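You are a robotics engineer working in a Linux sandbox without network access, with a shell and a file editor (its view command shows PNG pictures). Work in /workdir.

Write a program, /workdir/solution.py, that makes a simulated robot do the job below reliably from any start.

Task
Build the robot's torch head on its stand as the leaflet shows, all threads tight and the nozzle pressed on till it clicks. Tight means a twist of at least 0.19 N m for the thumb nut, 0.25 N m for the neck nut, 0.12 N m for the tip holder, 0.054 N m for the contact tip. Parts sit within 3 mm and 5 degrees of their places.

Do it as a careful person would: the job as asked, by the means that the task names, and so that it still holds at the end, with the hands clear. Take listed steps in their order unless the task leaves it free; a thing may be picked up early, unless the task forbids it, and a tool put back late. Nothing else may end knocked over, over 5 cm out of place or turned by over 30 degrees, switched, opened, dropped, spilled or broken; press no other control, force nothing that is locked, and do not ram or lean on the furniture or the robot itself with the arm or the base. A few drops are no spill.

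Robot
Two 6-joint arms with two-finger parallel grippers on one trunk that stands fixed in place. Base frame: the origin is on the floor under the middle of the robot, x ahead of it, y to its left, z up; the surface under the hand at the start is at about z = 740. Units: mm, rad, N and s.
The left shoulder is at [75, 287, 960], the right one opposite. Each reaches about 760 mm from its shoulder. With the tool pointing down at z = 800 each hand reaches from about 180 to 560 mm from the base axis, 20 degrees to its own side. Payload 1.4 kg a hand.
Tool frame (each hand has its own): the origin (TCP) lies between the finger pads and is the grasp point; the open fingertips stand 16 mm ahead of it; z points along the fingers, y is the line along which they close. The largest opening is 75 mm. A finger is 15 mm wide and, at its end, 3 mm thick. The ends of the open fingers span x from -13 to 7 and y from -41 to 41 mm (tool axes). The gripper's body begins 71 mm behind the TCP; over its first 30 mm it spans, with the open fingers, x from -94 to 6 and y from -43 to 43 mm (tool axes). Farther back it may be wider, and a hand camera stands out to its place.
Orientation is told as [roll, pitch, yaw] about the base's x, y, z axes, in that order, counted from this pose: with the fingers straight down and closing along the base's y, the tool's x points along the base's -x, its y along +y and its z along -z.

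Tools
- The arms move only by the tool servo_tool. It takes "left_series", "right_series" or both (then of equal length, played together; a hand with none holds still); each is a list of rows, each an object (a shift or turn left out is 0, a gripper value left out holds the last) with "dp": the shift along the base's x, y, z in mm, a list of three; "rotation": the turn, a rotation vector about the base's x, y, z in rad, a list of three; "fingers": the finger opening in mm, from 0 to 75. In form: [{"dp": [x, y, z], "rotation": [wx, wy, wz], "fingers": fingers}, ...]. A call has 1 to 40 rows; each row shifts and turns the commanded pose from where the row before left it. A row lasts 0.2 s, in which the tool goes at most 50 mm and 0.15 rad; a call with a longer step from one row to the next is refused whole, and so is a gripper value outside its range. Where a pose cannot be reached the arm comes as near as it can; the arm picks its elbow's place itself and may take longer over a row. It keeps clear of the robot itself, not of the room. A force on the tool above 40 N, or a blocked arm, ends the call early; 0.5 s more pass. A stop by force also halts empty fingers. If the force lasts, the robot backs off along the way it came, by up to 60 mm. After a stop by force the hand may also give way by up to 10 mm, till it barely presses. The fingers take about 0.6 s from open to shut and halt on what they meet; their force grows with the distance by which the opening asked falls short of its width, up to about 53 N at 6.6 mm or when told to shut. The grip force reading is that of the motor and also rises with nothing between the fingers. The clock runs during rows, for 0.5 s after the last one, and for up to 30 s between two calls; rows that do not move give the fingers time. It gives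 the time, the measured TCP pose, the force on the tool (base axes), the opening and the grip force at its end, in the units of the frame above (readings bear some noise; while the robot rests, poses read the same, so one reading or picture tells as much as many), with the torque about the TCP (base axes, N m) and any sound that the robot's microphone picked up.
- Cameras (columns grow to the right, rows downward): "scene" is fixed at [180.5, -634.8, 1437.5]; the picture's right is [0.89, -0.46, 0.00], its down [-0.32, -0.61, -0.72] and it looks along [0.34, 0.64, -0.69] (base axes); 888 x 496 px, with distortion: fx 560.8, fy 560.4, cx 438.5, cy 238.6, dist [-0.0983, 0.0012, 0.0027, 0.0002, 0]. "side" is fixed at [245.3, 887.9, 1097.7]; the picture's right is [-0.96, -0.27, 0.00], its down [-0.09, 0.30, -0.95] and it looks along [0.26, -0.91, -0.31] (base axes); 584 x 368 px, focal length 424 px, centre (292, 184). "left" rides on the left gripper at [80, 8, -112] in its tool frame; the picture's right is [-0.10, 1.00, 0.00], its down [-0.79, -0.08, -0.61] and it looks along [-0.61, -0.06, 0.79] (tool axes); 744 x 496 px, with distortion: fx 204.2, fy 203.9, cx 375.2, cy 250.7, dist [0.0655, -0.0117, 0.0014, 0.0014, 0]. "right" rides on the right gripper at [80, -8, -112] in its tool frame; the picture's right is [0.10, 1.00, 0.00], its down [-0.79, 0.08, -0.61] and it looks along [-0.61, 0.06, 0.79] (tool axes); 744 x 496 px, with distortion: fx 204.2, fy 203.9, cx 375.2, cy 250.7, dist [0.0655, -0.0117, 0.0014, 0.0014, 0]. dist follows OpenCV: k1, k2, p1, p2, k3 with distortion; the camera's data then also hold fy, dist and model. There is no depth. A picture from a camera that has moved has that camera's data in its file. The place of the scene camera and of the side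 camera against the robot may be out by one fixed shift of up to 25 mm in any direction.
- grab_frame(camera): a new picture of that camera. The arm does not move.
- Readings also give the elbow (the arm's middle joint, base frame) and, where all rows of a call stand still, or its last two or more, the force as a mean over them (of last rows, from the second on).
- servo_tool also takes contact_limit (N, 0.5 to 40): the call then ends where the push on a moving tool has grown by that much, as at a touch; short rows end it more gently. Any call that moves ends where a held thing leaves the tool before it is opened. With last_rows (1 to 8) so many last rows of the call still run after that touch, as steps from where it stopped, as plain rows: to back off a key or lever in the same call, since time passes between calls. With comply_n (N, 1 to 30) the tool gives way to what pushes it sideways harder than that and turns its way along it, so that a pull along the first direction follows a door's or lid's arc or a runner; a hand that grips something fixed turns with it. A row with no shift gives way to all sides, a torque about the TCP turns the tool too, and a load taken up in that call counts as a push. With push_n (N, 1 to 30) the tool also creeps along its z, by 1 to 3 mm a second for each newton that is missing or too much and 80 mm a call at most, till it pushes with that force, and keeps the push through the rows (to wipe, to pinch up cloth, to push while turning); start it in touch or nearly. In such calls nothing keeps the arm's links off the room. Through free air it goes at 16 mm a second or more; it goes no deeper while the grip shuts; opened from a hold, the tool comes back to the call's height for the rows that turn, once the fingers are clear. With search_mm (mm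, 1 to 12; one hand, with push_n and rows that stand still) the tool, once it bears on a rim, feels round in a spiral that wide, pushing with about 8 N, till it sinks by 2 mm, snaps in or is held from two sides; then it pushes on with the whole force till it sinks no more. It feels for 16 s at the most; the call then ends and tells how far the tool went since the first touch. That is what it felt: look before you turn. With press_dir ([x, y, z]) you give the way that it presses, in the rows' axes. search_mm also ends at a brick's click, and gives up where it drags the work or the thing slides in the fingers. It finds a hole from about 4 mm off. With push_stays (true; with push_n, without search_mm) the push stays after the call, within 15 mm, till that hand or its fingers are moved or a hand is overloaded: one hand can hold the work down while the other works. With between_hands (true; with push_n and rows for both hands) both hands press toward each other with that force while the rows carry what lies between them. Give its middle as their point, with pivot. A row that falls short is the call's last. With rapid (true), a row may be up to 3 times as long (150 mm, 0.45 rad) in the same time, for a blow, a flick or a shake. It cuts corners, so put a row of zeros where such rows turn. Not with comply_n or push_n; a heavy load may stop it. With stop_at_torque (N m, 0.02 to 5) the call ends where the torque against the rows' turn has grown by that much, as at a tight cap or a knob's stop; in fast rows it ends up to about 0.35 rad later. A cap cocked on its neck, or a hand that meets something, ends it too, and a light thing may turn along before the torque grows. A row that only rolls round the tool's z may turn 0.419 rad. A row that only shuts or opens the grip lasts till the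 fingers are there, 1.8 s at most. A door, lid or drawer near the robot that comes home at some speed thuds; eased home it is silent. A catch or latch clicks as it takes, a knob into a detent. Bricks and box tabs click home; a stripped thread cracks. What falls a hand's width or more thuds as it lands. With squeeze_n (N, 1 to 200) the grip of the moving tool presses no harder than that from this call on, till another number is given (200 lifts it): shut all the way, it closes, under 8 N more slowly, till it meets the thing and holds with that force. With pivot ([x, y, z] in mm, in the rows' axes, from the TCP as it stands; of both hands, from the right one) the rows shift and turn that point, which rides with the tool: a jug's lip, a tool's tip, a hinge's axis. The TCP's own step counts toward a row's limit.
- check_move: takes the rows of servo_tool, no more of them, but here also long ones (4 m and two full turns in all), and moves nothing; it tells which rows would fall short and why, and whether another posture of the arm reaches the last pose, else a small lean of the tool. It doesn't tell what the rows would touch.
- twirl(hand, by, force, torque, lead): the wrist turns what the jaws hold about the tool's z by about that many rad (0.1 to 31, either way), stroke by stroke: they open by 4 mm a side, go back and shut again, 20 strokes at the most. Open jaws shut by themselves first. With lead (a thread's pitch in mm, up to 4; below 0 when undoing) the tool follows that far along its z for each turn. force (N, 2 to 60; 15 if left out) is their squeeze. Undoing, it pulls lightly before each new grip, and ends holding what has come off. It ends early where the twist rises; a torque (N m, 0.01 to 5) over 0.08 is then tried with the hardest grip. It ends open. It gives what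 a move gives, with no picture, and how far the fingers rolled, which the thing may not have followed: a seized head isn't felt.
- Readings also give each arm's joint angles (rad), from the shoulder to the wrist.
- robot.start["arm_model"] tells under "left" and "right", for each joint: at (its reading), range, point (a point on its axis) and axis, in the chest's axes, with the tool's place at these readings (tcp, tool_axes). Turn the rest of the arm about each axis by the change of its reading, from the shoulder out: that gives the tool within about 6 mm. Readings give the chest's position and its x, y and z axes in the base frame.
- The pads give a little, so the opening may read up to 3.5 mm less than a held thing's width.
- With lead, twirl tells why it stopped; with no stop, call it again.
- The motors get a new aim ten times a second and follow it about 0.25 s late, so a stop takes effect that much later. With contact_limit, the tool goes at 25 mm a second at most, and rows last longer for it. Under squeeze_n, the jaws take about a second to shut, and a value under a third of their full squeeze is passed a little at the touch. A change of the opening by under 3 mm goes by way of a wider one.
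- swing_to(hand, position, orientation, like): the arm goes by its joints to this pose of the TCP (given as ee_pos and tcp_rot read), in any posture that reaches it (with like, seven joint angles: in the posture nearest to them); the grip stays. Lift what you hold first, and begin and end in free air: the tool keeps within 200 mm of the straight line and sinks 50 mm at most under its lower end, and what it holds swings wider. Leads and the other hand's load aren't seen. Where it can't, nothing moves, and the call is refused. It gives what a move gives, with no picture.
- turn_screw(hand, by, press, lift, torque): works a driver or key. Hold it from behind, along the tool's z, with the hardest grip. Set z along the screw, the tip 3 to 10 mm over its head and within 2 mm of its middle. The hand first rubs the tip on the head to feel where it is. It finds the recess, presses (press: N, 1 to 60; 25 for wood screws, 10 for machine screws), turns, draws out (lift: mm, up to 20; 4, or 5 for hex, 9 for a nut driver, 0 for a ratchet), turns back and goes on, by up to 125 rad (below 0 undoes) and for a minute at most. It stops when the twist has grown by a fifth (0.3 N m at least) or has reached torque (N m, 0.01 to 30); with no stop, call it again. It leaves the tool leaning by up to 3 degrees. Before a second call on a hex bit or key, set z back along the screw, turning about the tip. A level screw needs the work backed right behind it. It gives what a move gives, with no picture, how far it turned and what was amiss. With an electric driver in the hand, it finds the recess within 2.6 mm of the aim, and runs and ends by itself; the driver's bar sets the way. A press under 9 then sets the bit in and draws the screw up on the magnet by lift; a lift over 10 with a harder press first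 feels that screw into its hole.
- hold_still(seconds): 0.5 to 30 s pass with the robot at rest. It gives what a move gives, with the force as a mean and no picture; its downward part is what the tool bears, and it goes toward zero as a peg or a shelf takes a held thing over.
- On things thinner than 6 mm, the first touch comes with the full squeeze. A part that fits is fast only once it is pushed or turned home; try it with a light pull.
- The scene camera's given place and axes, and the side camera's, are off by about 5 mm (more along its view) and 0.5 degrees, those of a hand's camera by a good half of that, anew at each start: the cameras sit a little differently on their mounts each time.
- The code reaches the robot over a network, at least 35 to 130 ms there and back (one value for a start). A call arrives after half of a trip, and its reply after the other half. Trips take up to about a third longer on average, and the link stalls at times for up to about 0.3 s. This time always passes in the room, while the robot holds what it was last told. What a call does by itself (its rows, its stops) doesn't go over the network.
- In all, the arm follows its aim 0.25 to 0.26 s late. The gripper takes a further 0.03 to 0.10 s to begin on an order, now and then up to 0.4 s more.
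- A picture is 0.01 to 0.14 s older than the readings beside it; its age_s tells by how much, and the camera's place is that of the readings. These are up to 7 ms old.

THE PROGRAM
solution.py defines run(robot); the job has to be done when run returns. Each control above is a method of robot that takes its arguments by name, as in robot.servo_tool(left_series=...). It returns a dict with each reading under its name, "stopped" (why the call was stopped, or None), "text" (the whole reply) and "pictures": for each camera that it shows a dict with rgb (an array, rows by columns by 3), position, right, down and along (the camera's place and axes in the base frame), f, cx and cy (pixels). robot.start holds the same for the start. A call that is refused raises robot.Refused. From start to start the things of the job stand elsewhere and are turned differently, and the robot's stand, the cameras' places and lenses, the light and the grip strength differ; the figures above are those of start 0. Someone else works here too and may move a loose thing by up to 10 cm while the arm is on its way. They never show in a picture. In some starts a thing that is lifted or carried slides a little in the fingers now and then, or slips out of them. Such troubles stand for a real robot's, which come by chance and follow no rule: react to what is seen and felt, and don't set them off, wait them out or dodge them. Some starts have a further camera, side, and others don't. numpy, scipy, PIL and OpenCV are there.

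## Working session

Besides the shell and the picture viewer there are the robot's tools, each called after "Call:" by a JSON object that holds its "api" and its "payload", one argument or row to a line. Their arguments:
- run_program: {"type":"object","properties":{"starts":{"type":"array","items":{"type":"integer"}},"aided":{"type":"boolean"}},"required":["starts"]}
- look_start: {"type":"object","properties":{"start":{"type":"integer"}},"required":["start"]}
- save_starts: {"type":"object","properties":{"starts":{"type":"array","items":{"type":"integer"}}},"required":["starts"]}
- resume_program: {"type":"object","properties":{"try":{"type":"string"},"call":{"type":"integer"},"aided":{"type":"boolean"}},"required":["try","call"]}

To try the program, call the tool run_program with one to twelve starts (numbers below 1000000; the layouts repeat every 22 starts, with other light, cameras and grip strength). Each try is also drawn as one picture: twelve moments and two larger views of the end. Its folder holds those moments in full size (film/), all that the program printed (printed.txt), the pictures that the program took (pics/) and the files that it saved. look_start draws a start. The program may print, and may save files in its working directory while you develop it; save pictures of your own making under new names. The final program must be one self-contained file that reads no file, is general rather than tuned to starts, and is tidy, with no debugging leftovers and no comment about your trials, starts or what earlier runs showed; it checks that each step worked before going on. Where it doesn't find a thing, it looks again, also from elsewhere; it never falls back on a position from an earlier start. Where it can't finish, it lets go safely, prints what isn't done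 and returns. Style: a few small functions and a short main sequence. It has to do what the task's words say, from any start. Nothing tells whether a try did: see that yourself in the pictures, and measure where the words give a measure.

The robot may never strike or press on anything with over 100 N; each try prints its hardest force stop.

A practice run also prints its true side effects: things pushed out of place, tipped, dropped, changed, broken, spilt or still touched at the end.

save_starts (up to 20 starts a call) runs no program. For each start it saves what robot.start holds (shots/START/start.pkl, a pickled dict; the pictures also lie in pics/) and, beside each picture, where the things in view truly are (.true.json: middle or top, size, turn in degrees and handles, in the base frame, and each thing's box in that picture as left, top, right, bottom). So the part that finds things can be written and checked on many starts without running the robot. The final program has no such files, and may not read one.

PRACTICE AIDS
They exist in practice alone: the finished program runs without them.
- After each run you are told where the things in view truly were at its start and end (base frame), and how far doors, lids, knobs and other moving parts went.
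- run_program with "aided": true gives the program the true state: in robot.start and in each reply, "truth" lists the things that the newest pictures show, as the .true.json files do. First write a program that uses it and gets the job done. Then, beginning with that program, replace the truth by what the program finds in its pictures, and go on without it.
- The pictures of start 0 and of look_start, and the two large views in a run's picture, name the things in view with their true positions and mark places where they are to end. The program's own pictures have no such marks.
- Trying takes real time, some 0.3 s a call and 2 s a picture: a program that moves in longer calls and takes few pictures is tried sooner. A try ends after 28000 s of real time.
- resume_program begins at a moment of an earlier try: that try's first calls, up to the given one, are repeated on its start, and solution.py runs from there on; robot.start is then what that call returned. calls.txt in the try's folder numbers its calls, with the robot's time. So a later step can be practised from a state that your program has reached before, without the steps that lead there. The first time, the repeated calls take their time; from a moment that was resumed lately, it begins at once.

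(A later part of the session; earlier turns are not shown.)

```bash
cd /workdir && cat src/e_parts.py src/f_find.py src/g_plan.py
```

```text
# ---------------------------------------------------------------- the parts

def tube(radius, low, high, **more):
    return Solid([(radius, low), (radius, high)], **more)


def hole(radius, height, **more):
    return tube(radius, height - 0.01, height, **more)


@dataclass(eq=False)
class Part:
    """A thing on the bench. Heights on the stand and in the rack are those of its foot over the bench."""
    name: str
    colours: str
    shape: list
    low: float = 0          # the fingertips' height over its foot
    width: float = 0        # between the fingers
    entry: float = 0        # where it first meets what is built
    seat: float = 0         # where it ends
    free: float = 0         # how far over the seat its thread or its catch takes
    lead: float = 0         # the thread's pitch
    tight: float = 0        # the twist that the thread needs, in N m
    stud: float = 0         # its place along the stand
    slot: tuple = ()        # its place along the rack and its height there
    period: float = 0       # the turn after which it looks the same; 0 if it is round
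    pose: tuple = None
    done: bool = False

    @property
    def radius(self):
        return max(solid.extent[0] for solid in self.shape)

    @property
    def height(self):
        return max(solid.extent[1] for solid in self.shape)

    @property
    def top(self):
        return shape_balls(*self.thing)[:, 2].max()

    @property
    def squeeze(self):
        """The grip at which the fingers slip at about twice the twist that is needed."""
        return 4200 * self.tight / self.width

    @property
    def thing(self):
        return self.shape, self.pose

    def size(self, pose):
        """The radius of the room that it takes up on the bench."""
        return np.hypot(self.radius, self.height / 2) if tilted(pose) else self.radius

    def at(self, height, x=0, pose=None):
        """The point at this height of the part's own."""
        return attach(pose or self.pose, standing(x, 0, height))[0]

    def rests(self):
        """The poses, with its middle over the origin, in which a round part can lie on its side."""
        outline = np.vstack([np.c_[side * (solid.radii + solid.core[0]), solid.heights]
                             for solid in self.shape for side in (1, -1)])
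        hull, middle = ConvexHull(outline), np.array([0, self.height / 2])
        for (a, b), (ny, nz, depth) in zip(outline[hull.simplices], hull.equations):
            share = (middle - a) @ (b - a) / norm(b - a) ** 2
            if self.period < np.pi and ny < -0.5 and -0.15 < share < 1.15:
                axes = turn([np.arctan2(-ny, -nz), 0, 0])
                yield np.array([0, -axes[1, 2] * self.height / 2, -depth]), axes


def kit():
    """The leaflet, the stand, the rack, and the parts in the leaflet's order."""
    studs = [(50, 0), (-50, 0)]
    return [
        Part("leaflet", "white", [Wedge((0, -4, 200, -215, 215), (270, 130, 160, -215, 215))]),
        Part("stand", "brown black white red pink",
             [tube(3, 0, 9.7, core=(87, 42)), tube(23.8, 9.7, 27.7, core=(42, 0)),
              *(tube(3.6, 27.7, 61.5, at=stud) for stud in studs)], period=np.pi),
        Part("rack", "brown black brass", [tube(0.5, 0, 41.5, core=(83.7, 19.5))], period=np.pi),
        Part("insulating plate", "brown pink",
             [tube(24, 0, 10, core=(42, 0)), hole(7.7, 10), *(hole(4.2, 10, at=stud) for stud in studs)],
             low=2.5, width=48, entry=61.5, seat=27.7, period=np.pi),
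        Part("torch body", "white brass black",
             [tube(24, 0, 7.7, core=(42, 0)), tube(20, 7.7, 39.7), tube(14, 39.7, 51.7),
              hole(0.4, 51.7, core=(6.7, 6.7)), *(hole(4.2, 7.7, at=stud) for stud in studs)],
             low=18, width=40, entry=61.5, seat=37.7, period=np.pi),
        *(Part("thumb nut", "black", [tube(7.5, 0, 8), tube(11.8, 8, 17.5, bore=4.25)],
               low=6, width=23.6, entry=61.5, seat=45.2, free=7.6, lead=1.25, tight=0.19, stud=x) for x, _ in studs),
        Part("rubber boot", "black", [tube(25.3, 0, 29.7, bore=20.7)], low=12, width=50.6, entry=77.4, seat=46.1),
        Part("torch neck", "white brass",
             [tube(0.4, 0, 18, core=(6.3, 6.3)), tube(12, 18, 21.5), tube(8.75, 21.5, 63), tube(6.5, 63, 77),
              tube(4.75, 77, 88, bore=3)], low=36, width=17.5, entry=89.4, seat=72, slot=(60, 24), period=np.pi / 2),
        Part("neck nut", "red", [tube(18.7, 0, 18.4, bore=9.2)],
             low=4, width=37.4, entry=120, seat=79.6, free=5.7, lead=1.5, tight=0.25),
        Part("wire liner", "brass", [tube(2, 0, 38), tube(4.3, 38, 48)],
             low=40, width=8.3, entry=160, seat=122, slot=(0, 4)),
        Part("insulator sleeve", "white", [tube(14.4, 0, 2.7), tube(11.6, 2.7, 13.7, bore=7.2)],
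             low=5.5, width=23.2, entry=149.5, seat=135.8),
        Part("tip holder", "brass", [tube(8.2, 0, 23.8), tube(5, 23.8, 35.6, bore=3)],
             low=8, width=16.4, entry=170, seat=149.7, free=4, lead=1.0, tight=0.12),
        Part("gas diffuser", "pink", [tube(9.9, 0, 11.3, bore=5.7)], low=3, width=19.8, entry=185.3, seat=173.3),
        Part("contact tip", "brown", [tube(2.7, 0, 7), Solid([(4.75, 7), (4.75, 24), (2.5, 31)])],
             low=11, width=9.5, entry=185.3, seat=178.4, free=3.8, lead=1.0, tight=0.054, slot=(-55, 35)),
        Part("gas nozzle", "brown", [Solid([(14.2, 0), (14.2, 47), (9.6, 73.8)], bore=7.7)],
             low=28, width=28.4, entry=184.8, seat=140, free=7),
    ]


# ---------------------------------------------------------------- finding things

# Mean and spread of log(red/green), log(blue/green) and log(green), with the bench at its usual colour.
COLOURS = {"bench": [(-0.18, -0.28, 4.55), (0.05, 0.06, 0.3)], "black": [(-0.03, -0.12, 3.2), (0.1, 0.12, 0.7)],
           "white": [(0.0, -0.14, 4.9), (0.07, 0.12, 0.4)], "red": [(1.05, -0.27, 3.8), (0.3, 0.17, 0.7)],
           "pink": [(0.3, -0.17, 4.6), (0.14, 0.1, 0.4)], "brass": [(0.2, -1.1, 4.2), (0.12, 0.35, 0.6)],
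           "brown": [(0.48, -0.65, 4.1), (0.15, 0.25, 0.7)]}
LEVELS = (4, 9, 16, 27, 42, 66)
SITES = GRID[16:-60:2, 100:-100:2]


def unobstructed(view, pixels):
    """Whether these pixels lie in the picture and beside the hand that carries the camera."""
    x, y = pixels[..., 0] - view.centre[0], pixels[..., 1] - view.centre[1]
    return (np.abs(x) < 362) & (np.abs(y) < 240) & ((np.abs(x) > 185) | (y < -42))


def colour_shares(view):
    """How likely each pixel is to show each of the colours."""
    red, green, blue = cv2.split(np.log(blur(view.rgb, 0.6) + 4))
    hues = red - green, blue - green, green
    likely = [(1 + sum(((hue - m) / s) ** 2 for hue, m, s in zip(hues, means, spreads)) / 6) ** -4.5 / float(np.prod(spreads))
              for means, spreads in COLOURS.values()]
    return cv2.merge(likely) / sum(likely)[..., None]


def colour_volume(views):
    """For each level and site, the share of the views that show each colour there."""
    volume = np.zeros((len(LEVELS), *SITES.shape[:2], len(COLOURS)), np.float32)
    volume[..., 0] = 1e-3
    for view in views:
        shares = colour_shares(view)
        for layer, level in zip(volume, LEVELS):
            pixels = view.project(SITES + np.float32([0, 0, level]))
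            seen = unobstructed(view, pixels)
            layer[seen] += sample(shares, pixels[seen]) * (200 / norm(SITES[seen] - view.pose[0], axis=1, keepdims=True)) ** 2
    volume /= volume.sum(-1, keepdims=True)
    return volume


def filtered(layer, kernel):
    return cv2.filter2D(layer, -1, kernel.astype(np.float32), borderType=cv2.BORDER_CONSTANT)


def likely_poses(part, rest, volume, free, count):
    """Poses for the part at this rest, best first: at the free sites where its colours fill its shape and the bench lies round it."""
    own = volume @ np.float32([name in part.colours for name in COLOURS])
    size = part.size(rest)
    half = int(size / (2 * CELL)) + 6
    offsets = np.moveaxis(np.mgrid[-half:half + 1, -half:half + 1, :1][..., 0], 0, -1) * 2 * CELL
    yaws = np.arange(0, 2 * np.pi, min(7 / size, 0.4)) if tilted(rest) else np.arange(0, part.period or 0.01, 0.1)
    scores = np.zeros((len(yaws), *free.shape), np.float32)
    for score, yaw in zip(scores, yaws):
        away = np.array([distance_to(part.shape, attach(standing(0, 0, -z, yaw), rest), offsets) for z in LEVELS])
        inside, round_it = away < 0, (away[:2].min(0) > 4) & (away[:2].min(0) < 13) & (away.min(0) > 4)
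        filled = sum(filtered(layer, kernel) for layer, kernel in zip(own, inside / inside.sum()) if kernel.any())
        score += free * filled * np.abs(filtered(volume[0, ..., 0], round_it / round_it.sum())) ** 1.5
    best = scores.max(0)
    peaks = sorted(np.argwhere((best == ndimage.maximum_filter(best, 13)) & (best > 0.12)), key=lambda at: -best[tuple(at)])
    return [attach(standing(*SITES[i, j], yaws[k]), rest) for i, j in peaks[:count]
            for k in np.flatnonzero(scores[:, i, j] >= best[i, j] * (0.8 if tilted(rest) else 1))]


def nearest_views(views, point, count):
    return sorted((view for view in views if unobstructed(view, view.project(point[None] + 15 * UP))[0]),
                  key=lambda view: norm(view.pose[0] - point))[:count]


def leaflet_pose(volume):
    """The middle of the front edge of the largest white sheet."""
    sheets = ndimage.label(volume[0, ..., list(COLOURS).index("white")] > 0.4)[0]
    sheet = sheets == np.bincount(sheets[(sheets > 0) & (np.abs(SITES[..., 1]) < 400)], minlength=1).argmax()
    columns = np.flatnonzero(sheet.any(0))
    front = SITES[sheet.argmax(0)[columns], columns, :2]
    dx, dy, x, y = cv2.fitLine(front, cv2.DIST_L1, 0, 0.01, 0.01).ravel()
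    middle = front[np.abs((front - [x, y]) @ [dy, -dx]) < 6][[0, -1]].mean(0)
    return standing(*middle, TABLE, -np.arctan(dx / dy))


def pose_leeway(part, pose, slack, lift=0.0):
    """A spread for a part that rests on something level."""
    swing = 0.9 / part.height if tilted(pose) else 0.01 * bool(part.period)
    return leeway(slack, slack, lift, 0, 0, slack * swing)


def confirm(part, guesses, views, others, enough):
    """Of these poses, corrected, the first whose edges show well enough in the pictures, else the best; or None."""
    best, least = None, 0.48
    for guess in guesses:
        if near := nearest_views(views, guess[0], 5):
            spread = pose_leeway(part, guess, 2.5, 1.5 * (guess[0][2] > TABLE + 25))
            pose, score = fitted(part.shape, guess, near, spread, others=others)
            if score > least and norm(part.at(part.height / 2, pose=pose) - part.at(part.height / 2, pose=guess)) < 10:
                best, least = pose, score
        if least > enough:
            break
    say("confirm", part.name, best and best[0], best and heading(best), best and np.arccos(best[1][2, 2].clip(-1, 1)), least)
    return best


# ---------------------------------------------------------------- room to move

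PLATFORM = [tube(1, 0, 115, core=(160, 460))], standing(0, 0, TABLE)


def finger_balls():
    """Points on a finger, from its pad outward: rows of x, y, z and radius."""
    balls = []
    for z in [16, 12, 8, 4, 0, -5, -10, -16, -22, -30, -38, -46, -54, -62, -70]:
        far = np.interp(z, [-56, -40, 16], [-94, -55, -5])
        balls += [(x, y, z, 0) for x in np.linspace(far, 6, int((6 - far) / (6 - z / 8)) + 2)
                  for y in (0, 3 + 0.35 * (16 - z))]
    return np.array(balls)


FINGER = finger_balls()
PALM = np.array([(x, y, -86, 17) for x in np.linspace(-80, -8, 4) for y in (-30, 0, 30)]
                + [(-44, 0, z, 33) for z in (-120, -150, -180)]
                + [(x, 0, -118, 9) for x in range(-10, 70, 12)]
                + [(x, y, z, 10) for x, z in ((83, -110), (92, -117), (85, -126), (76, -119)) for y in (-14, 0, 14)])


def placed(balls, pose):
    return np.c_[balls[:, :3] @ pose[1].T + pose[0], balls[:, 3]]


def hand_balls(pose, opening):
    finger = FINGER + [0, opening / 2, 0, 0]
    return placed(np.vstack([finger, finger * [1, -1, 1, 1], PALM]), pose)


def coarse_balls(pose, opening):
    fingers = [(x, side * (opening / 2 + r / 3), z, r) for side in (1, -1)
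               for x, z, r in ((0, 8, 11), (-6, -10, 17), (-14, -35, 25), (-45, -50, 27))]
    return placed(np.vstack([fingers, PALM + [0, 0, 0, 5]]), pose)


def link_balls(arm, q):
    places = arm.chain.forward(q)[1]
    along = places[:3] + np.array([0.25, 0.5, 0.75, 1])[:, None, None] * np.diff(places, axis=0)
    return np.c_[along.reshape(-1, 3), np.full(12, 48)]


def shape_balls(shape, pose):
    points = np.vstack([solid.rims[::4, :3] for solid in shape])
    return placed(np.c_[points, 0 * points[:, 0]], pose)


def room(balls, things, least=25.0):
    """The least gap between these balls and the things, if it is under the one given."""
    lowest = headroom(balls) + TABLE
    for shape, pose in things:
        size, top = map(max, zip(*(solid.extent for solid in shape)))
        if tilted(pose):
            size = top = np.hypot(size, top)
        if lowest - pose[0][2] - top > least:
            continue
        away = balls[:, :3] - pose[0]
        near = balls[np.maximum(np.hypot(away[:, 0], away[:, 1]) - size, away[:, 2] - top) - balls[:, 3] < least]
        if len(near):
            least = min(least, (distance_to(shape, pose, near[:, :3]) - near[:, 3]).min())
    return least


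def headroom(balls):
    return (balls[:, 2] - balls[:, 3]).min() - TABLE


def apart(a, b):
    """The least gap between two sets of balls."""
    return (cdist(a[:, :3], b[:, :3]) - a[:, None, 3] - b[None, :, 3]).min()


def grip_pose(point, yaw, pitch):
    """The tool's pose with the fingertips on both sides of an upright line, and their lowest corner level with point."""
    axes = tool_axes(yaw, pitch)
    return point + UP * (5 * np.cos(pitch) + max(8 * np.sin(pitch), -4 * np.sin(pitch))) - axes @ [-1, 0, 11], axes


def fingertip(pose):
    """The lowest corner of the shut fingertips."""
    return min((pose[0] + pose[1] @ [x, y, 16] for x in (-5, 7) for y in (-3, 3)), key=lambda corner: corner[2])


def turned(pose, angle, about):
    return displaced(pose, np.r_[0, 0, 0, UP * angle], about)


def tool_yaw(pose):
    return np.arctan2(-pose[1][0, 1], pose[1][1, 1])


def tool_pitch(pose):
    return np.arctan2(-pose[1][2, 0], -pose[1][2, 2])


def arc(pose, about, angle, drop=0.0):
    """Poses along a turn about an upright line."""
    n = int(abs(angle) / 0.13) + 1
    return [lifted(turned(pose, angle * (i + 1) / n, about), -drop * (i + 1) / n) for i in range(n)]


def pace(a, b):
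    """The number of rows in which an arm goes from these angles to those."""
    return int(np.abs((b - a) * [30, 25, 20, 1 / WRIST_PACE, 10, 9]).max()) + 1


def pose_between(arm, a, b, dice):
    """A random pose that may serve on the way from a to b."""
    share = dice.uniform(-0.2, 1.2)
    bearing = arm.bearing(a[0]) + share * (arm.bearing(b[0]) - arm.bearing(a[0])) + dice.normal(0, 0.15)
    xy = arm.chain.base[:2] + dice.uniform(300, 600) * np.array([np.cos(bearing), np.sin(bearing)])
    z = max(a[0][2], b[0][2]) + dice.uniform(-20, 130)
    return np.r_[xy, z], tool_axes(bearing + dice.normal(0, 0.4), dice.uniform(0.1, 0.95))
```

```bash
cd /workdir && cat src/h_cell.py src/j_main.py src/dev.py lab.py exp.py
```

```text
# ---------------------------------------------------------------- the work cell

class Cell:
    """Both arms, the bench and the places of all things on it."""

    def __init__(self, robot):
        self.arms = [Arm(robot, side) for side in ("left", "right")]
        self.leaflet, self.stand, self.rack, *self.parts = self.all = kit()
        self.bench, self.dice, self.daring = None, np.random.default_rng(0), 0.0

    @property
    def next_part(self):
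        return next(part for part in self.parts if not part.done)

    @property
    def clicks(self):
        return sum(arm.clicks for arm in self.arms)

    def other(self, arm):
        return self.arms[self.arms[0] is arm]

    def things(self, *but):
        return [part.thing for part in self.all if part.pose is not None and part not in but]

    def near(self, point, radius, *but):
        return [thing for thing in self.things(*but) if distance_to(*thing, point[None])[0] < radius]

    def seat(self, part):
        """Where the part belongs: on the studs, or on the torch body."""
        base = self.stand if self.parts.index(part) < 4 else self.parts[1]
        x, y, _ = attach(base.pose, standing(part.stud, 0, 0))[0]
        return standing(x, y, TABLE + part.seat, heading(base.pose))

    def on_torch(self, part):
        return part.pose is not None and not tilted(part.pose) and norm((part.pose[0] - self.seat(part)[0])[:2]) < 6

    def whim(self):
        """An extra cost that makes each new attempt at a step go another way."""
        return self.dice.uniform(0, self.daring)

    def see(self, arm, moved=True):
        """A picture from the hand, placed on the bench's grain; the arm learns from it where it is."""
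        if moved:
            arm.offset = np.zeros(6)
        view = arm.look()
        if moved and self.bench:
            view.agreement = self.bench.place(view)
            arm.trust(view)
        view.hands = [(hand_shape(a.opening), a.pose) for a in self.arms]
        return view

    def gaps(self, arm, opening):
        """A function of the arm's angles: where the tool is, the least gap to anything, and that to the bench."""
        other, things = self.other(arm), self.things() + [PLATFORM]
        own = np.vstack([hand_balls(HOME, opening), *(shape_balls(*thing) for thing in arm.load(HOME))])
        bulk = coarse_balls(HOME, opening)
        theirs = np.vstack([coarse_balls(other.pose, other.opening), link_balls(other, other.q)])

        def at(q):
            pose, links = arm.pose_at(q), link_balls(arm, q)
            balls = np.vstack([placed(own, pose), links])
            between_arms = apart(np.vstack([placed(bulk, pose), links]), theirs) - 26
            return pose[0], min(room(balls, things), between_arms), headroom(balls)

        return at

    def route(self, arm, goal, opening, effort=120):
        """Poses along a clear way to the goal, or None. It grows from both ends, first upward, then toward random poses."""
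        gaps, roots, dice = self.gaps(arm, opening), [arm.q, arm.reach(goal, 0)], np.random.default_rng(0)
        if roots[1] is None:
            return None
        ends = [gaps(q) for q in roots]

        def clear(q):
            if q is None:
                return False
            at, spare, height = gaps(q)
            return (spare > min(14, *(end[1] - 1.5 + 0.15 * norm(at - end[0]) for end in ends))
                    and height > min(85, *(end[2] - 3 + 1.5 * norm((at - end[0])[:2]) for end in ends)))

        trees = []
        for root, end in zip(roots, (arm.pose, goal)):
            heights = range(12, 130 if end[0][2] < TABLE + 170 or gaps(root)[1] < 25 else 0, 12)
            rising = [root, *itertools.takewhile(clear, (arm.reach(lifted(end, z), 0.7) for z in heights))]
            pause = 2 * len(trees)
            trees.append([rising[:count] + [rising[count - 1]] * pause for count in range(len(rising), 0, -3)])
        for attempt in range(effort):
            via = trees[attempt][0][-1] if attempt < 2 else arm.reach(pose_between(arm, arm.pose, goal, dice))
            if via is None:
                continue
            met = []
            for tree in trees:
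                way = tree[0] if attempt < 6 else min(tree, key=lambda way: pace(way[-1], via) + 0.2 * len(way))
                steps = np.linspace(way[-1], via, pace(way[-1], via) + 1)
                tree.append(way + list(itertools.takewhile(clear, steps)))
                met.append(len(tree[-1]) == len(way) + len(steps))
            if all(met):
                return [arm.pose_at(q) for q in trees[0][-1][1:] + trees[1][-1][::-1]]

    def travel(self, arm, goal, fingers=None):
        """Takes the hand to the goal by a way that is clear. Fingers open before it and narrow after it."""
        opening = max(arm.opening, min(fingers or 0, FULL_OPEN))
        path = self.route(arm, goal, opening)
        if path is None:
            raise Trouble(f"no clear way for the {arm.side} hand to {goal[0].round()}")
        if opening > arm.opening + 1:
            arm.grip(opening)
        self.run(arm, path)
        if fingers is not None and fingers < opening - 1:
            arm.grip(fingers)

    def run(self, arm, path):
        stopped = arm.follow(path)
        if stopped or norm(arm.pose[0] - path[-1][0]) > 25:
            raise Trouble(f"the {arm.side} arm did not get through: {stopped}")

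    def park(self, arm):
        goal = np.array([230.0, 530 * arm.sign, 990]), tool_axes(0.9 * arm.sign, 0.1)
        if norm(arm.pose[0] - goal[0]) > 30:
            self.travel(arm, goal)

    def watch(self, worker, tools, point):
        """Sets the free hand's camera where it sees the point from the side of the worker's, clear of these tool poses."""
        arm = self.other(worker)
        mount = arm.camera_pose(HOME, arm.errors)
        busy = np.vstack([np.vstack([coarse_balls(tool, worker.opening + 10), link_balls(worker, worker.reach(tool))])
                          for tool in tools])
        hiding = [(hand_shape(worker.opening), tools[0]), *self.near(point, 150)]
        options = []
        for bearing, distance, height in itertools.product(np.arange(-2.2, 2.3, 0.15), (130, 160, 190, 230, 280), (20, 50, 90)):
            eye = point - [distance * np.cos(bearing), distance * np.sin(bearing), -height]
            across = abs(np.sin(bearing - tool_yaw(tools[0])))
            if across < 0.55 or (eye[1] - point[1]) * arm.sign < -40:
                continue
            ray = point + np.linspace(25, 120, 20)[:, None] * (eye - point) / norm(eye - point)
            free = np.clip(min(distance_to(*thing, ray).min() for thing in hiding) / 8, 0, 1)
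            for pitch, aside in itertools.product((0.15, 0.4, 0.65, 0.85), (-0.9, -0.6, 0, 0.6, 0.9)):
                axes = tool_axes(bearing + aside, pitch)
                x, y, depth = (point - eye) @ axes @ mount[1]
                if free and abs(x) < 1.2 * depth and -0.85 * depth < y < (-0.25 if abs(x) < 0.75 * depth else 0.2) * depth:
                    options.append((free * across / depth * (1 - height / 400), (eye - axes @ mount[0], axes)))
        arm.grip(10)
        gaps = self.gaps(arm, 10)
        for _, pose in sorted(options, key=lambda option: -option[0] * (1 + 0.2 * self.whim())):
            if (apart(coarse_balls(pose, 10), busy) > 40 and (q := arm.reach(pose)) is not None
                    and apart(link_balls(arm, q), busy) > 40 and min(gaps(q)[1:] - np.array([20, 30])) > 0
                    and (path := self.route(arm, pose, 10, 30))):
                self.run(arm, path)
                return arm

    def register(self, view, point, things, others=(), radius=45):
        """Shifts a view across its line of sight till these things, round the point, stand where they are known to be."""
        sight = (point - view.pose[0]) / norm(point - view.pose[0])
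        across = np.cross(sight, UP) / norm(np.cross(sight, UP))
        spread = 0.7 * np.vstack([np.c_[across, np.cross(sight, across)], np.zeros((3, 2))])
        step, score = fit(things, [view], spread, others=others, within=(point, radius))
        view.pose = shifted(view.pose, -step[:3])
        view.arm.trust(view)
        view.registered = step[:3], score

    def gauge(self, arm, point, watcher, anew=False):
        """Measures how the held part lies in the fingers and against what stands at the point."""
        views = [self.see(arm)] + ([self.see(watcher, anew)] if watcher else [])
        things, slack = self.near(point, 45), 2 if anew else 0.7
        for view in views[:1 + anew]:
            self.register(view, point, things, arm.load(arm.pose), 30 + max(15, arm.holds.radius))
        tool = arm.pose
        (shape, pose), (x, y, z) = arm.load(tool)[0], tool[1].T
        turns = [0.012 * y, 0.004 * np.cross(y, UP), 0.004 * UP][:3 if arm.holds.period else 2]
        spread = np.array([[*x, 0, 0, 0], [*z, 0, 0, 0], [*(0.3 * y), 0, 0, 0],
                           *([*np.cross(axis, pose[0] - tool[0] - 10 * z), *axis] for axis in turns)]).T
        guess, score = pose, 0
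        for size in (slack, [2.5, 2.5, 1, 8, 2, 2], [6, 6, 1, 18, 6, 10]):
            if np.max(size) < 10 or score < 0.5:
                found = fitted(shape, guess, views, spread * np.resize(size, len(spread.T)), others=things)
                pose, score = found if found[1] > score + 0.025 else (pose, score)
        before, arm.held = arm.held, attach(inverse(tool), pose)
        note("gauge", views, [(shape, pose), *things], (point, 45), score, gap(before, arm.held))
        if score < 0.42:
            raise Trouble(f"the {arm.holds.name} is not in the fingers as it was")


# ---------------------------------------------------------------- looking over the bench

# Poses of the left hand (x, y, z, yaw, pitch) from which its camera covers its half of the bench.
OUTLOOKS = [(300, 480, 990, 0.5, -0.1), (470, 540, 950, 1.0, 0.25), (600, 480, 930, -0.2, 0.7), (510, 330, 930, 0.7, 0.1),
            (430, 380, 920, -0.8, 0.7), (340, 250, 990, -0.2, -0.05), (330, 90, 930, -1.3, 0.15), (470, 110, 940, 0.3, 0.15),
            (570, 60, 930, -0.7, 0.65), (540, 230, 930, -1.0, 0.25)]


def look_round(cell, aside):
    """Pictures of the whole bench, from the usual outlooks shifted a little."""
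    views = []
    for arm in cell.arms:
        cell.park(cell.other(arm))
        for x, y, z, yaw, pitch in OUTLOOKS:
            pose = np.array([x - abs(aside), arm.sign * y + aside, z]), tool_axes(arm.sign * yaw, pitch)
            if (q := arm.reach(pose, 0.5)) is not None and cell.gaps(arm, FULL_OPEN)(q)[1] > 20:
                if path := cell.route(arm, pose, FULL_OPEN, 20):
                    cell.run(arm, path)
                    views.append(cell.see(arm))
    return views


def guesses_for(cell, part, volume):
    """Where the part may be: in its slot in the rack, upright on the bench, on the torch, or on its side."""
    if part.slot and cell.rack.pose is not None:
        yield from (attach(cell.rack.pose, standing(way * part.slot[0], 0, part.slot[1])) for way in (1, -1))
    free = np.min([distance_to(*thing, SITES + 4 * UP) for thing in cell.things() + [PLATFORM]], axis=0) > max(part.width / 2 - 2, 5)
    yield from likely_poses(part, HOME, volume, free, 8)
    if part is cell.next_part and cell.stand.done:
        yield from (lifted(cell.seat(part), z) for z in np.arange(0, part.entry - part.seat + 3, 4))
    for rest in part.rests():
        yield from likely_poses(part, rest, volume, free, 2)


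def find_all(cell, views):
    """Finds every thing that is not yet on the torch or in a hand; the one being worked on is sought most closely."""
    volume, handled = colour_volume(views), cell.next_part if cell.stand.done else None
    cell.leaflet.pose = leaflet_pose(volume)
    before = {part: [] if part.pose is None else [part.pose] for part in cell.all[1:]
              if not part.done and part not in (arm.holds for arm in cell.arms)}
    for part in before:
        part.pose = None
    for part in before:
        if part is not handled:
            part.pose = confirm(part, before[part], views, cell.things(), 0.55)
    for part in sorted(before, key=lambda part: (part is handled, -part.radius)):
        if part.pose is None:
            guesses = itertools.chain(before[part], guesses_for(cell, part, volume))
            part.pose = confirm(part, guesses, views, cell.things(), 1 if part is handled else 0.55)
    cell.stand.done = cell.stand.pose is not None


def survey(cell):
    """Looks over the bench; the first time, the arms are measured against it too."""
    views = look_round(cell, cell.dice.uniform(-8, 8) * cell.daring)
    if cell.bench is None:
        views = calibrate(cell.arms, views)
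        cell.bench = Bench(views)
    note("survey", views, [])
    find_all(cell, views)


# ---------------------------------------------------------------- the job

def check(cell, arm, part):
    """Looks whether the part sits in its place."""
    seat = cell.seat(part)
    spot(cell, arm, part, 0.5, 1.2, least=0.47)
    miss = gap(seat, part.pose)
    say("rests", part.name, miss)
    if norm(miss[:2]) > 3.5 or abs(miss[2]) > 3.5:
        raise Trouble(f"the {part.name} is {norm(miss[:3]):.0f} mm from its place")
    part.pose, part.done = lifted(part.pose, -miss[2]) if part.period else seat, True


def fit_part(cell, part):
    """Takes the part from wherever it is now to its place, and makes it fast."""
    arm = next((arm for arm in cell.arms if arm.holds), None)
    if not cell.stand.done or arm is None and part.pose is None:
        raise Trouble(f"the {part.name if cell.stand.done else 'stand'} is not to be seen")
    if arm or not cell.on_torch(part) or part.pose[0][2] > TABLE + part.seat + part.free + 3:
        arm = put(cell, arm or fetch(cell, part))
    if part.lead:
        arm = screw(cell, part)
    elif part.free or arm is None:
        arm = press(cell, part)
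    check(cell, arm, part)


def back_off(cell):
    """Opens empty fingers and raises both hands from whatever they were at."""
    for arm in cell.arms:
        arm.relax()
        if not arm.holds:
            arm.grip(arm.opening + 10)
        if arm.pose[0][2] < TABLE + 240:
            part = arm.holds
            rise_by(arm, max(cell.seat(part)[0][2] + hover_for(cell, part) - arm.foot[2], 20) if part else 40)


def recover(cell, attempt):
    """Gets ready for another attempt: a held part is tried once more as it is, then set down and found anew."""
    back_off(cell)
    for arm in cell.arms:
        if arm.holds and not arm.holds.slot and attempt % 2:
            cell.park(cell.other(arm))
            set_down(cell, arm, free_places(cell, arm.holds))
    if not any(arm.holds for arm in cell.arms):
        survey(cell)


def install(cell, part):
    """Tries the part, each time a little otherwise, till it is in place; tells whether it is."""
    for attempt in range(6):
        cell.daring = 1.5 * bool(attempt)
        try:
            if attempt or cell.bench is None:
                recover(cell, attempt - 1)
            fit_part(cell, part)
            return True
        except Exception as trouble:
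            print(f"{part.name}: {trouble}")
            say("TROUBLE", trouble if isinstance(trouble, Trouble) else traceback.format_exc())
    return False


def clear_hands(cell):
    """Sets down what is held and takes both hands away."""
    for arm in sorted(cell.arms, key=lambda arm: arm.holds is not None):
        try:
            if arm.holds:
                back_off(cell)
                set_down(cell, arm, free_places(cell, arm.holds))
            cell.park(arm)
        except Exception as trouble:
            print(trouble)


def run(robot):
    cell = Cell(robot)
    for part in cell.parts:
        if not install(cell, part):
            break
    clear_hands(cell)
    missing = [part.name for part in cell.parts if not part.done]
    print("Not done: " + ", ".join(missing) if missing else "The torch head is built.")


# ---- development harness (not part of the final program)
import pickle, time, sys, os, traceback, copyreg
cv2.setNumThreads(1)
np.set_printoptions(precision=2, suppress=True, linewidth=200)
class Recorder:
    def __init__(s, robot, calls=0):
        s._r = robot; s.start = robot.start; s.Refused = robot.Refused; s.n = calls; s.log = [('start', {}, robot.start)]
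    def __getattr__(s, name):
        if name.startswith('_'): raise AttributeError(name)
        def call(**k):
            r = getattr(s._r, name)(**k); s.n += 1
            if r.get('stopped') or extra(r): say('!!',(r.get('stopped') or '')[:90],extra(r) or '')
            return r
        return call
    def __reduce__(s): return (type(None), ())
    def save(s): pickle.dump(s.log, open('log.pkl', 'wb'))
import __main__
class _U(pickle.Unpickler):
    def find_class(s, m, n): return _G[n] if m in ('__main__', '<run_path>', 'sol') and n in _G else super().find_class(m, n)
_G = globals()
def load(f): return _U(open(f, 'rb')).load()
def dump(o, f, mode='wb'):
    import types
    for m in ('<run_path>',):
        mod = sys.modules.setdefault(m, types.ModuleType(m)); mod.__dict__.update({k: v for k, v in _G.items() if isinstance(v, type)})
    with open(f, mode) as h: pickle.dump(o, h)
def loads(f):
    h = open(f, 'rb'); out = []
    while h.peek(1): out.append(_U(h).load())
    return out
class Fake:
    def __init__(s, log): s.start = log[0][2]
    def grab_frame(s, camera): return s.cur
import json, resource, copy
NSHOT=[0]; T0=time.time(); LOG=[]
def say(*a):
    t=' '.join(str(round(float(x),2) if isinstance(x,(float,np.floating)) else x) for x in a)
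    LOG.append(f'{RB.n:5d} {time.time()-T0:5.0f} {t}')
    with open('log.txt','a') as f: f.write(LOG[-1]+'\n')
def note(tag,views,things,within=None,score=0,step=np.zeros(6)):
    step=np.array(step,float)
    say(f'#{NSHOT[0]}',tag,score,step[:3].round(2),np.degrees(step[3:]).round(1),[(round(float(getattr(v,'agreement',0)),2),)+((v.registered[0].round(1).tolist(),round(float(v.registered[1]),2)) if hasattr(v,'registered') else ()) for v in views[:2]])
    for v in views:
        u=copy.copy(v); u.jpg=cv2.imencode('.jpg',v.raw,[cv2.IMWRITE_JPEG_QUALITY,96,cv2.IMWRITE_JPEG_SAMPLING_FACTOR,cv2.IMWRITE_JPEG_SAMPLING_FACTOR_444])[1]
        u.raw=u.bench=None; u.side=v.arm.side; u.arm=None; dump((tag,u,things,within),'shots.pkl','ab'); NSHOT[0]+=1
def begin(robot,f):
    global L,R,RB,C
    st=load(f); C=st['cell']; RB=Recorder(robot,st['calls'])
    for old,new in zip(C.all,kit()): new.pose=old.pose; new.done=old.done; old.__dict__.update(new.__dict__)
    for a in C.arms:
        a.robot=RB; was=a.read_pose; a.note(robot.start); d=gap(was,a.read_pose)
        if norm(d[:3])>3: print('replay differs',a.side,d); a.command=moved(a.command,d)
    L,R=C.arms; return C
def keep(tag):
    dump(dict(cell=C,calls=RB.n),f'st_{tag}.pkl'); r=resource.getrusage(0); say('state',tag,'calls',RB.n,'cpu',int(r.ru_utime+r.ru_stime),'MB',r.ru_maxrss//1024)
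def extra(reply):
    return [l[:110] for l in reply['text'].split('\n') if not l.startswith(('left_','right_','chest','clock','taken','stops so far','left joints','right joints','stopped in'))]
def state(arm,goal,tag=''):
    p=attach(arm.pose,arm.held); e=gap(goal,p); c=gap(arm.read_pose,arm.command)
    say(tag,'e',e[:3].round(1),np.degrees(e[3:]).round(1),'cmd',c[:3].round(1),'F',arm.read('wrist_force'),arm.opening)
_install, _run, _Cell = install, run, Cell.__init__
STATE=None
def install(cell,part):
    if part.done: return True
    say('PART',part.name); ok=_install(cell,part); keep(cell.parts.index(part)+1); return ok
def run(robot):
    global RB,C
    if STATE: begin(robot,STATE)
    else: RB=Recorder(robot); C=Cell(RB)
    try:
        for part in C.parts:
            if not install(C,part): break
        clear_hands(C)
    except Exception: print(traceback.format_exc()[-700:]); say(traceback.format_exc()); keep('x')
    print('NOT DONE',[p.name for p in C.parts if not p.done],LOG[-1][:60])
```

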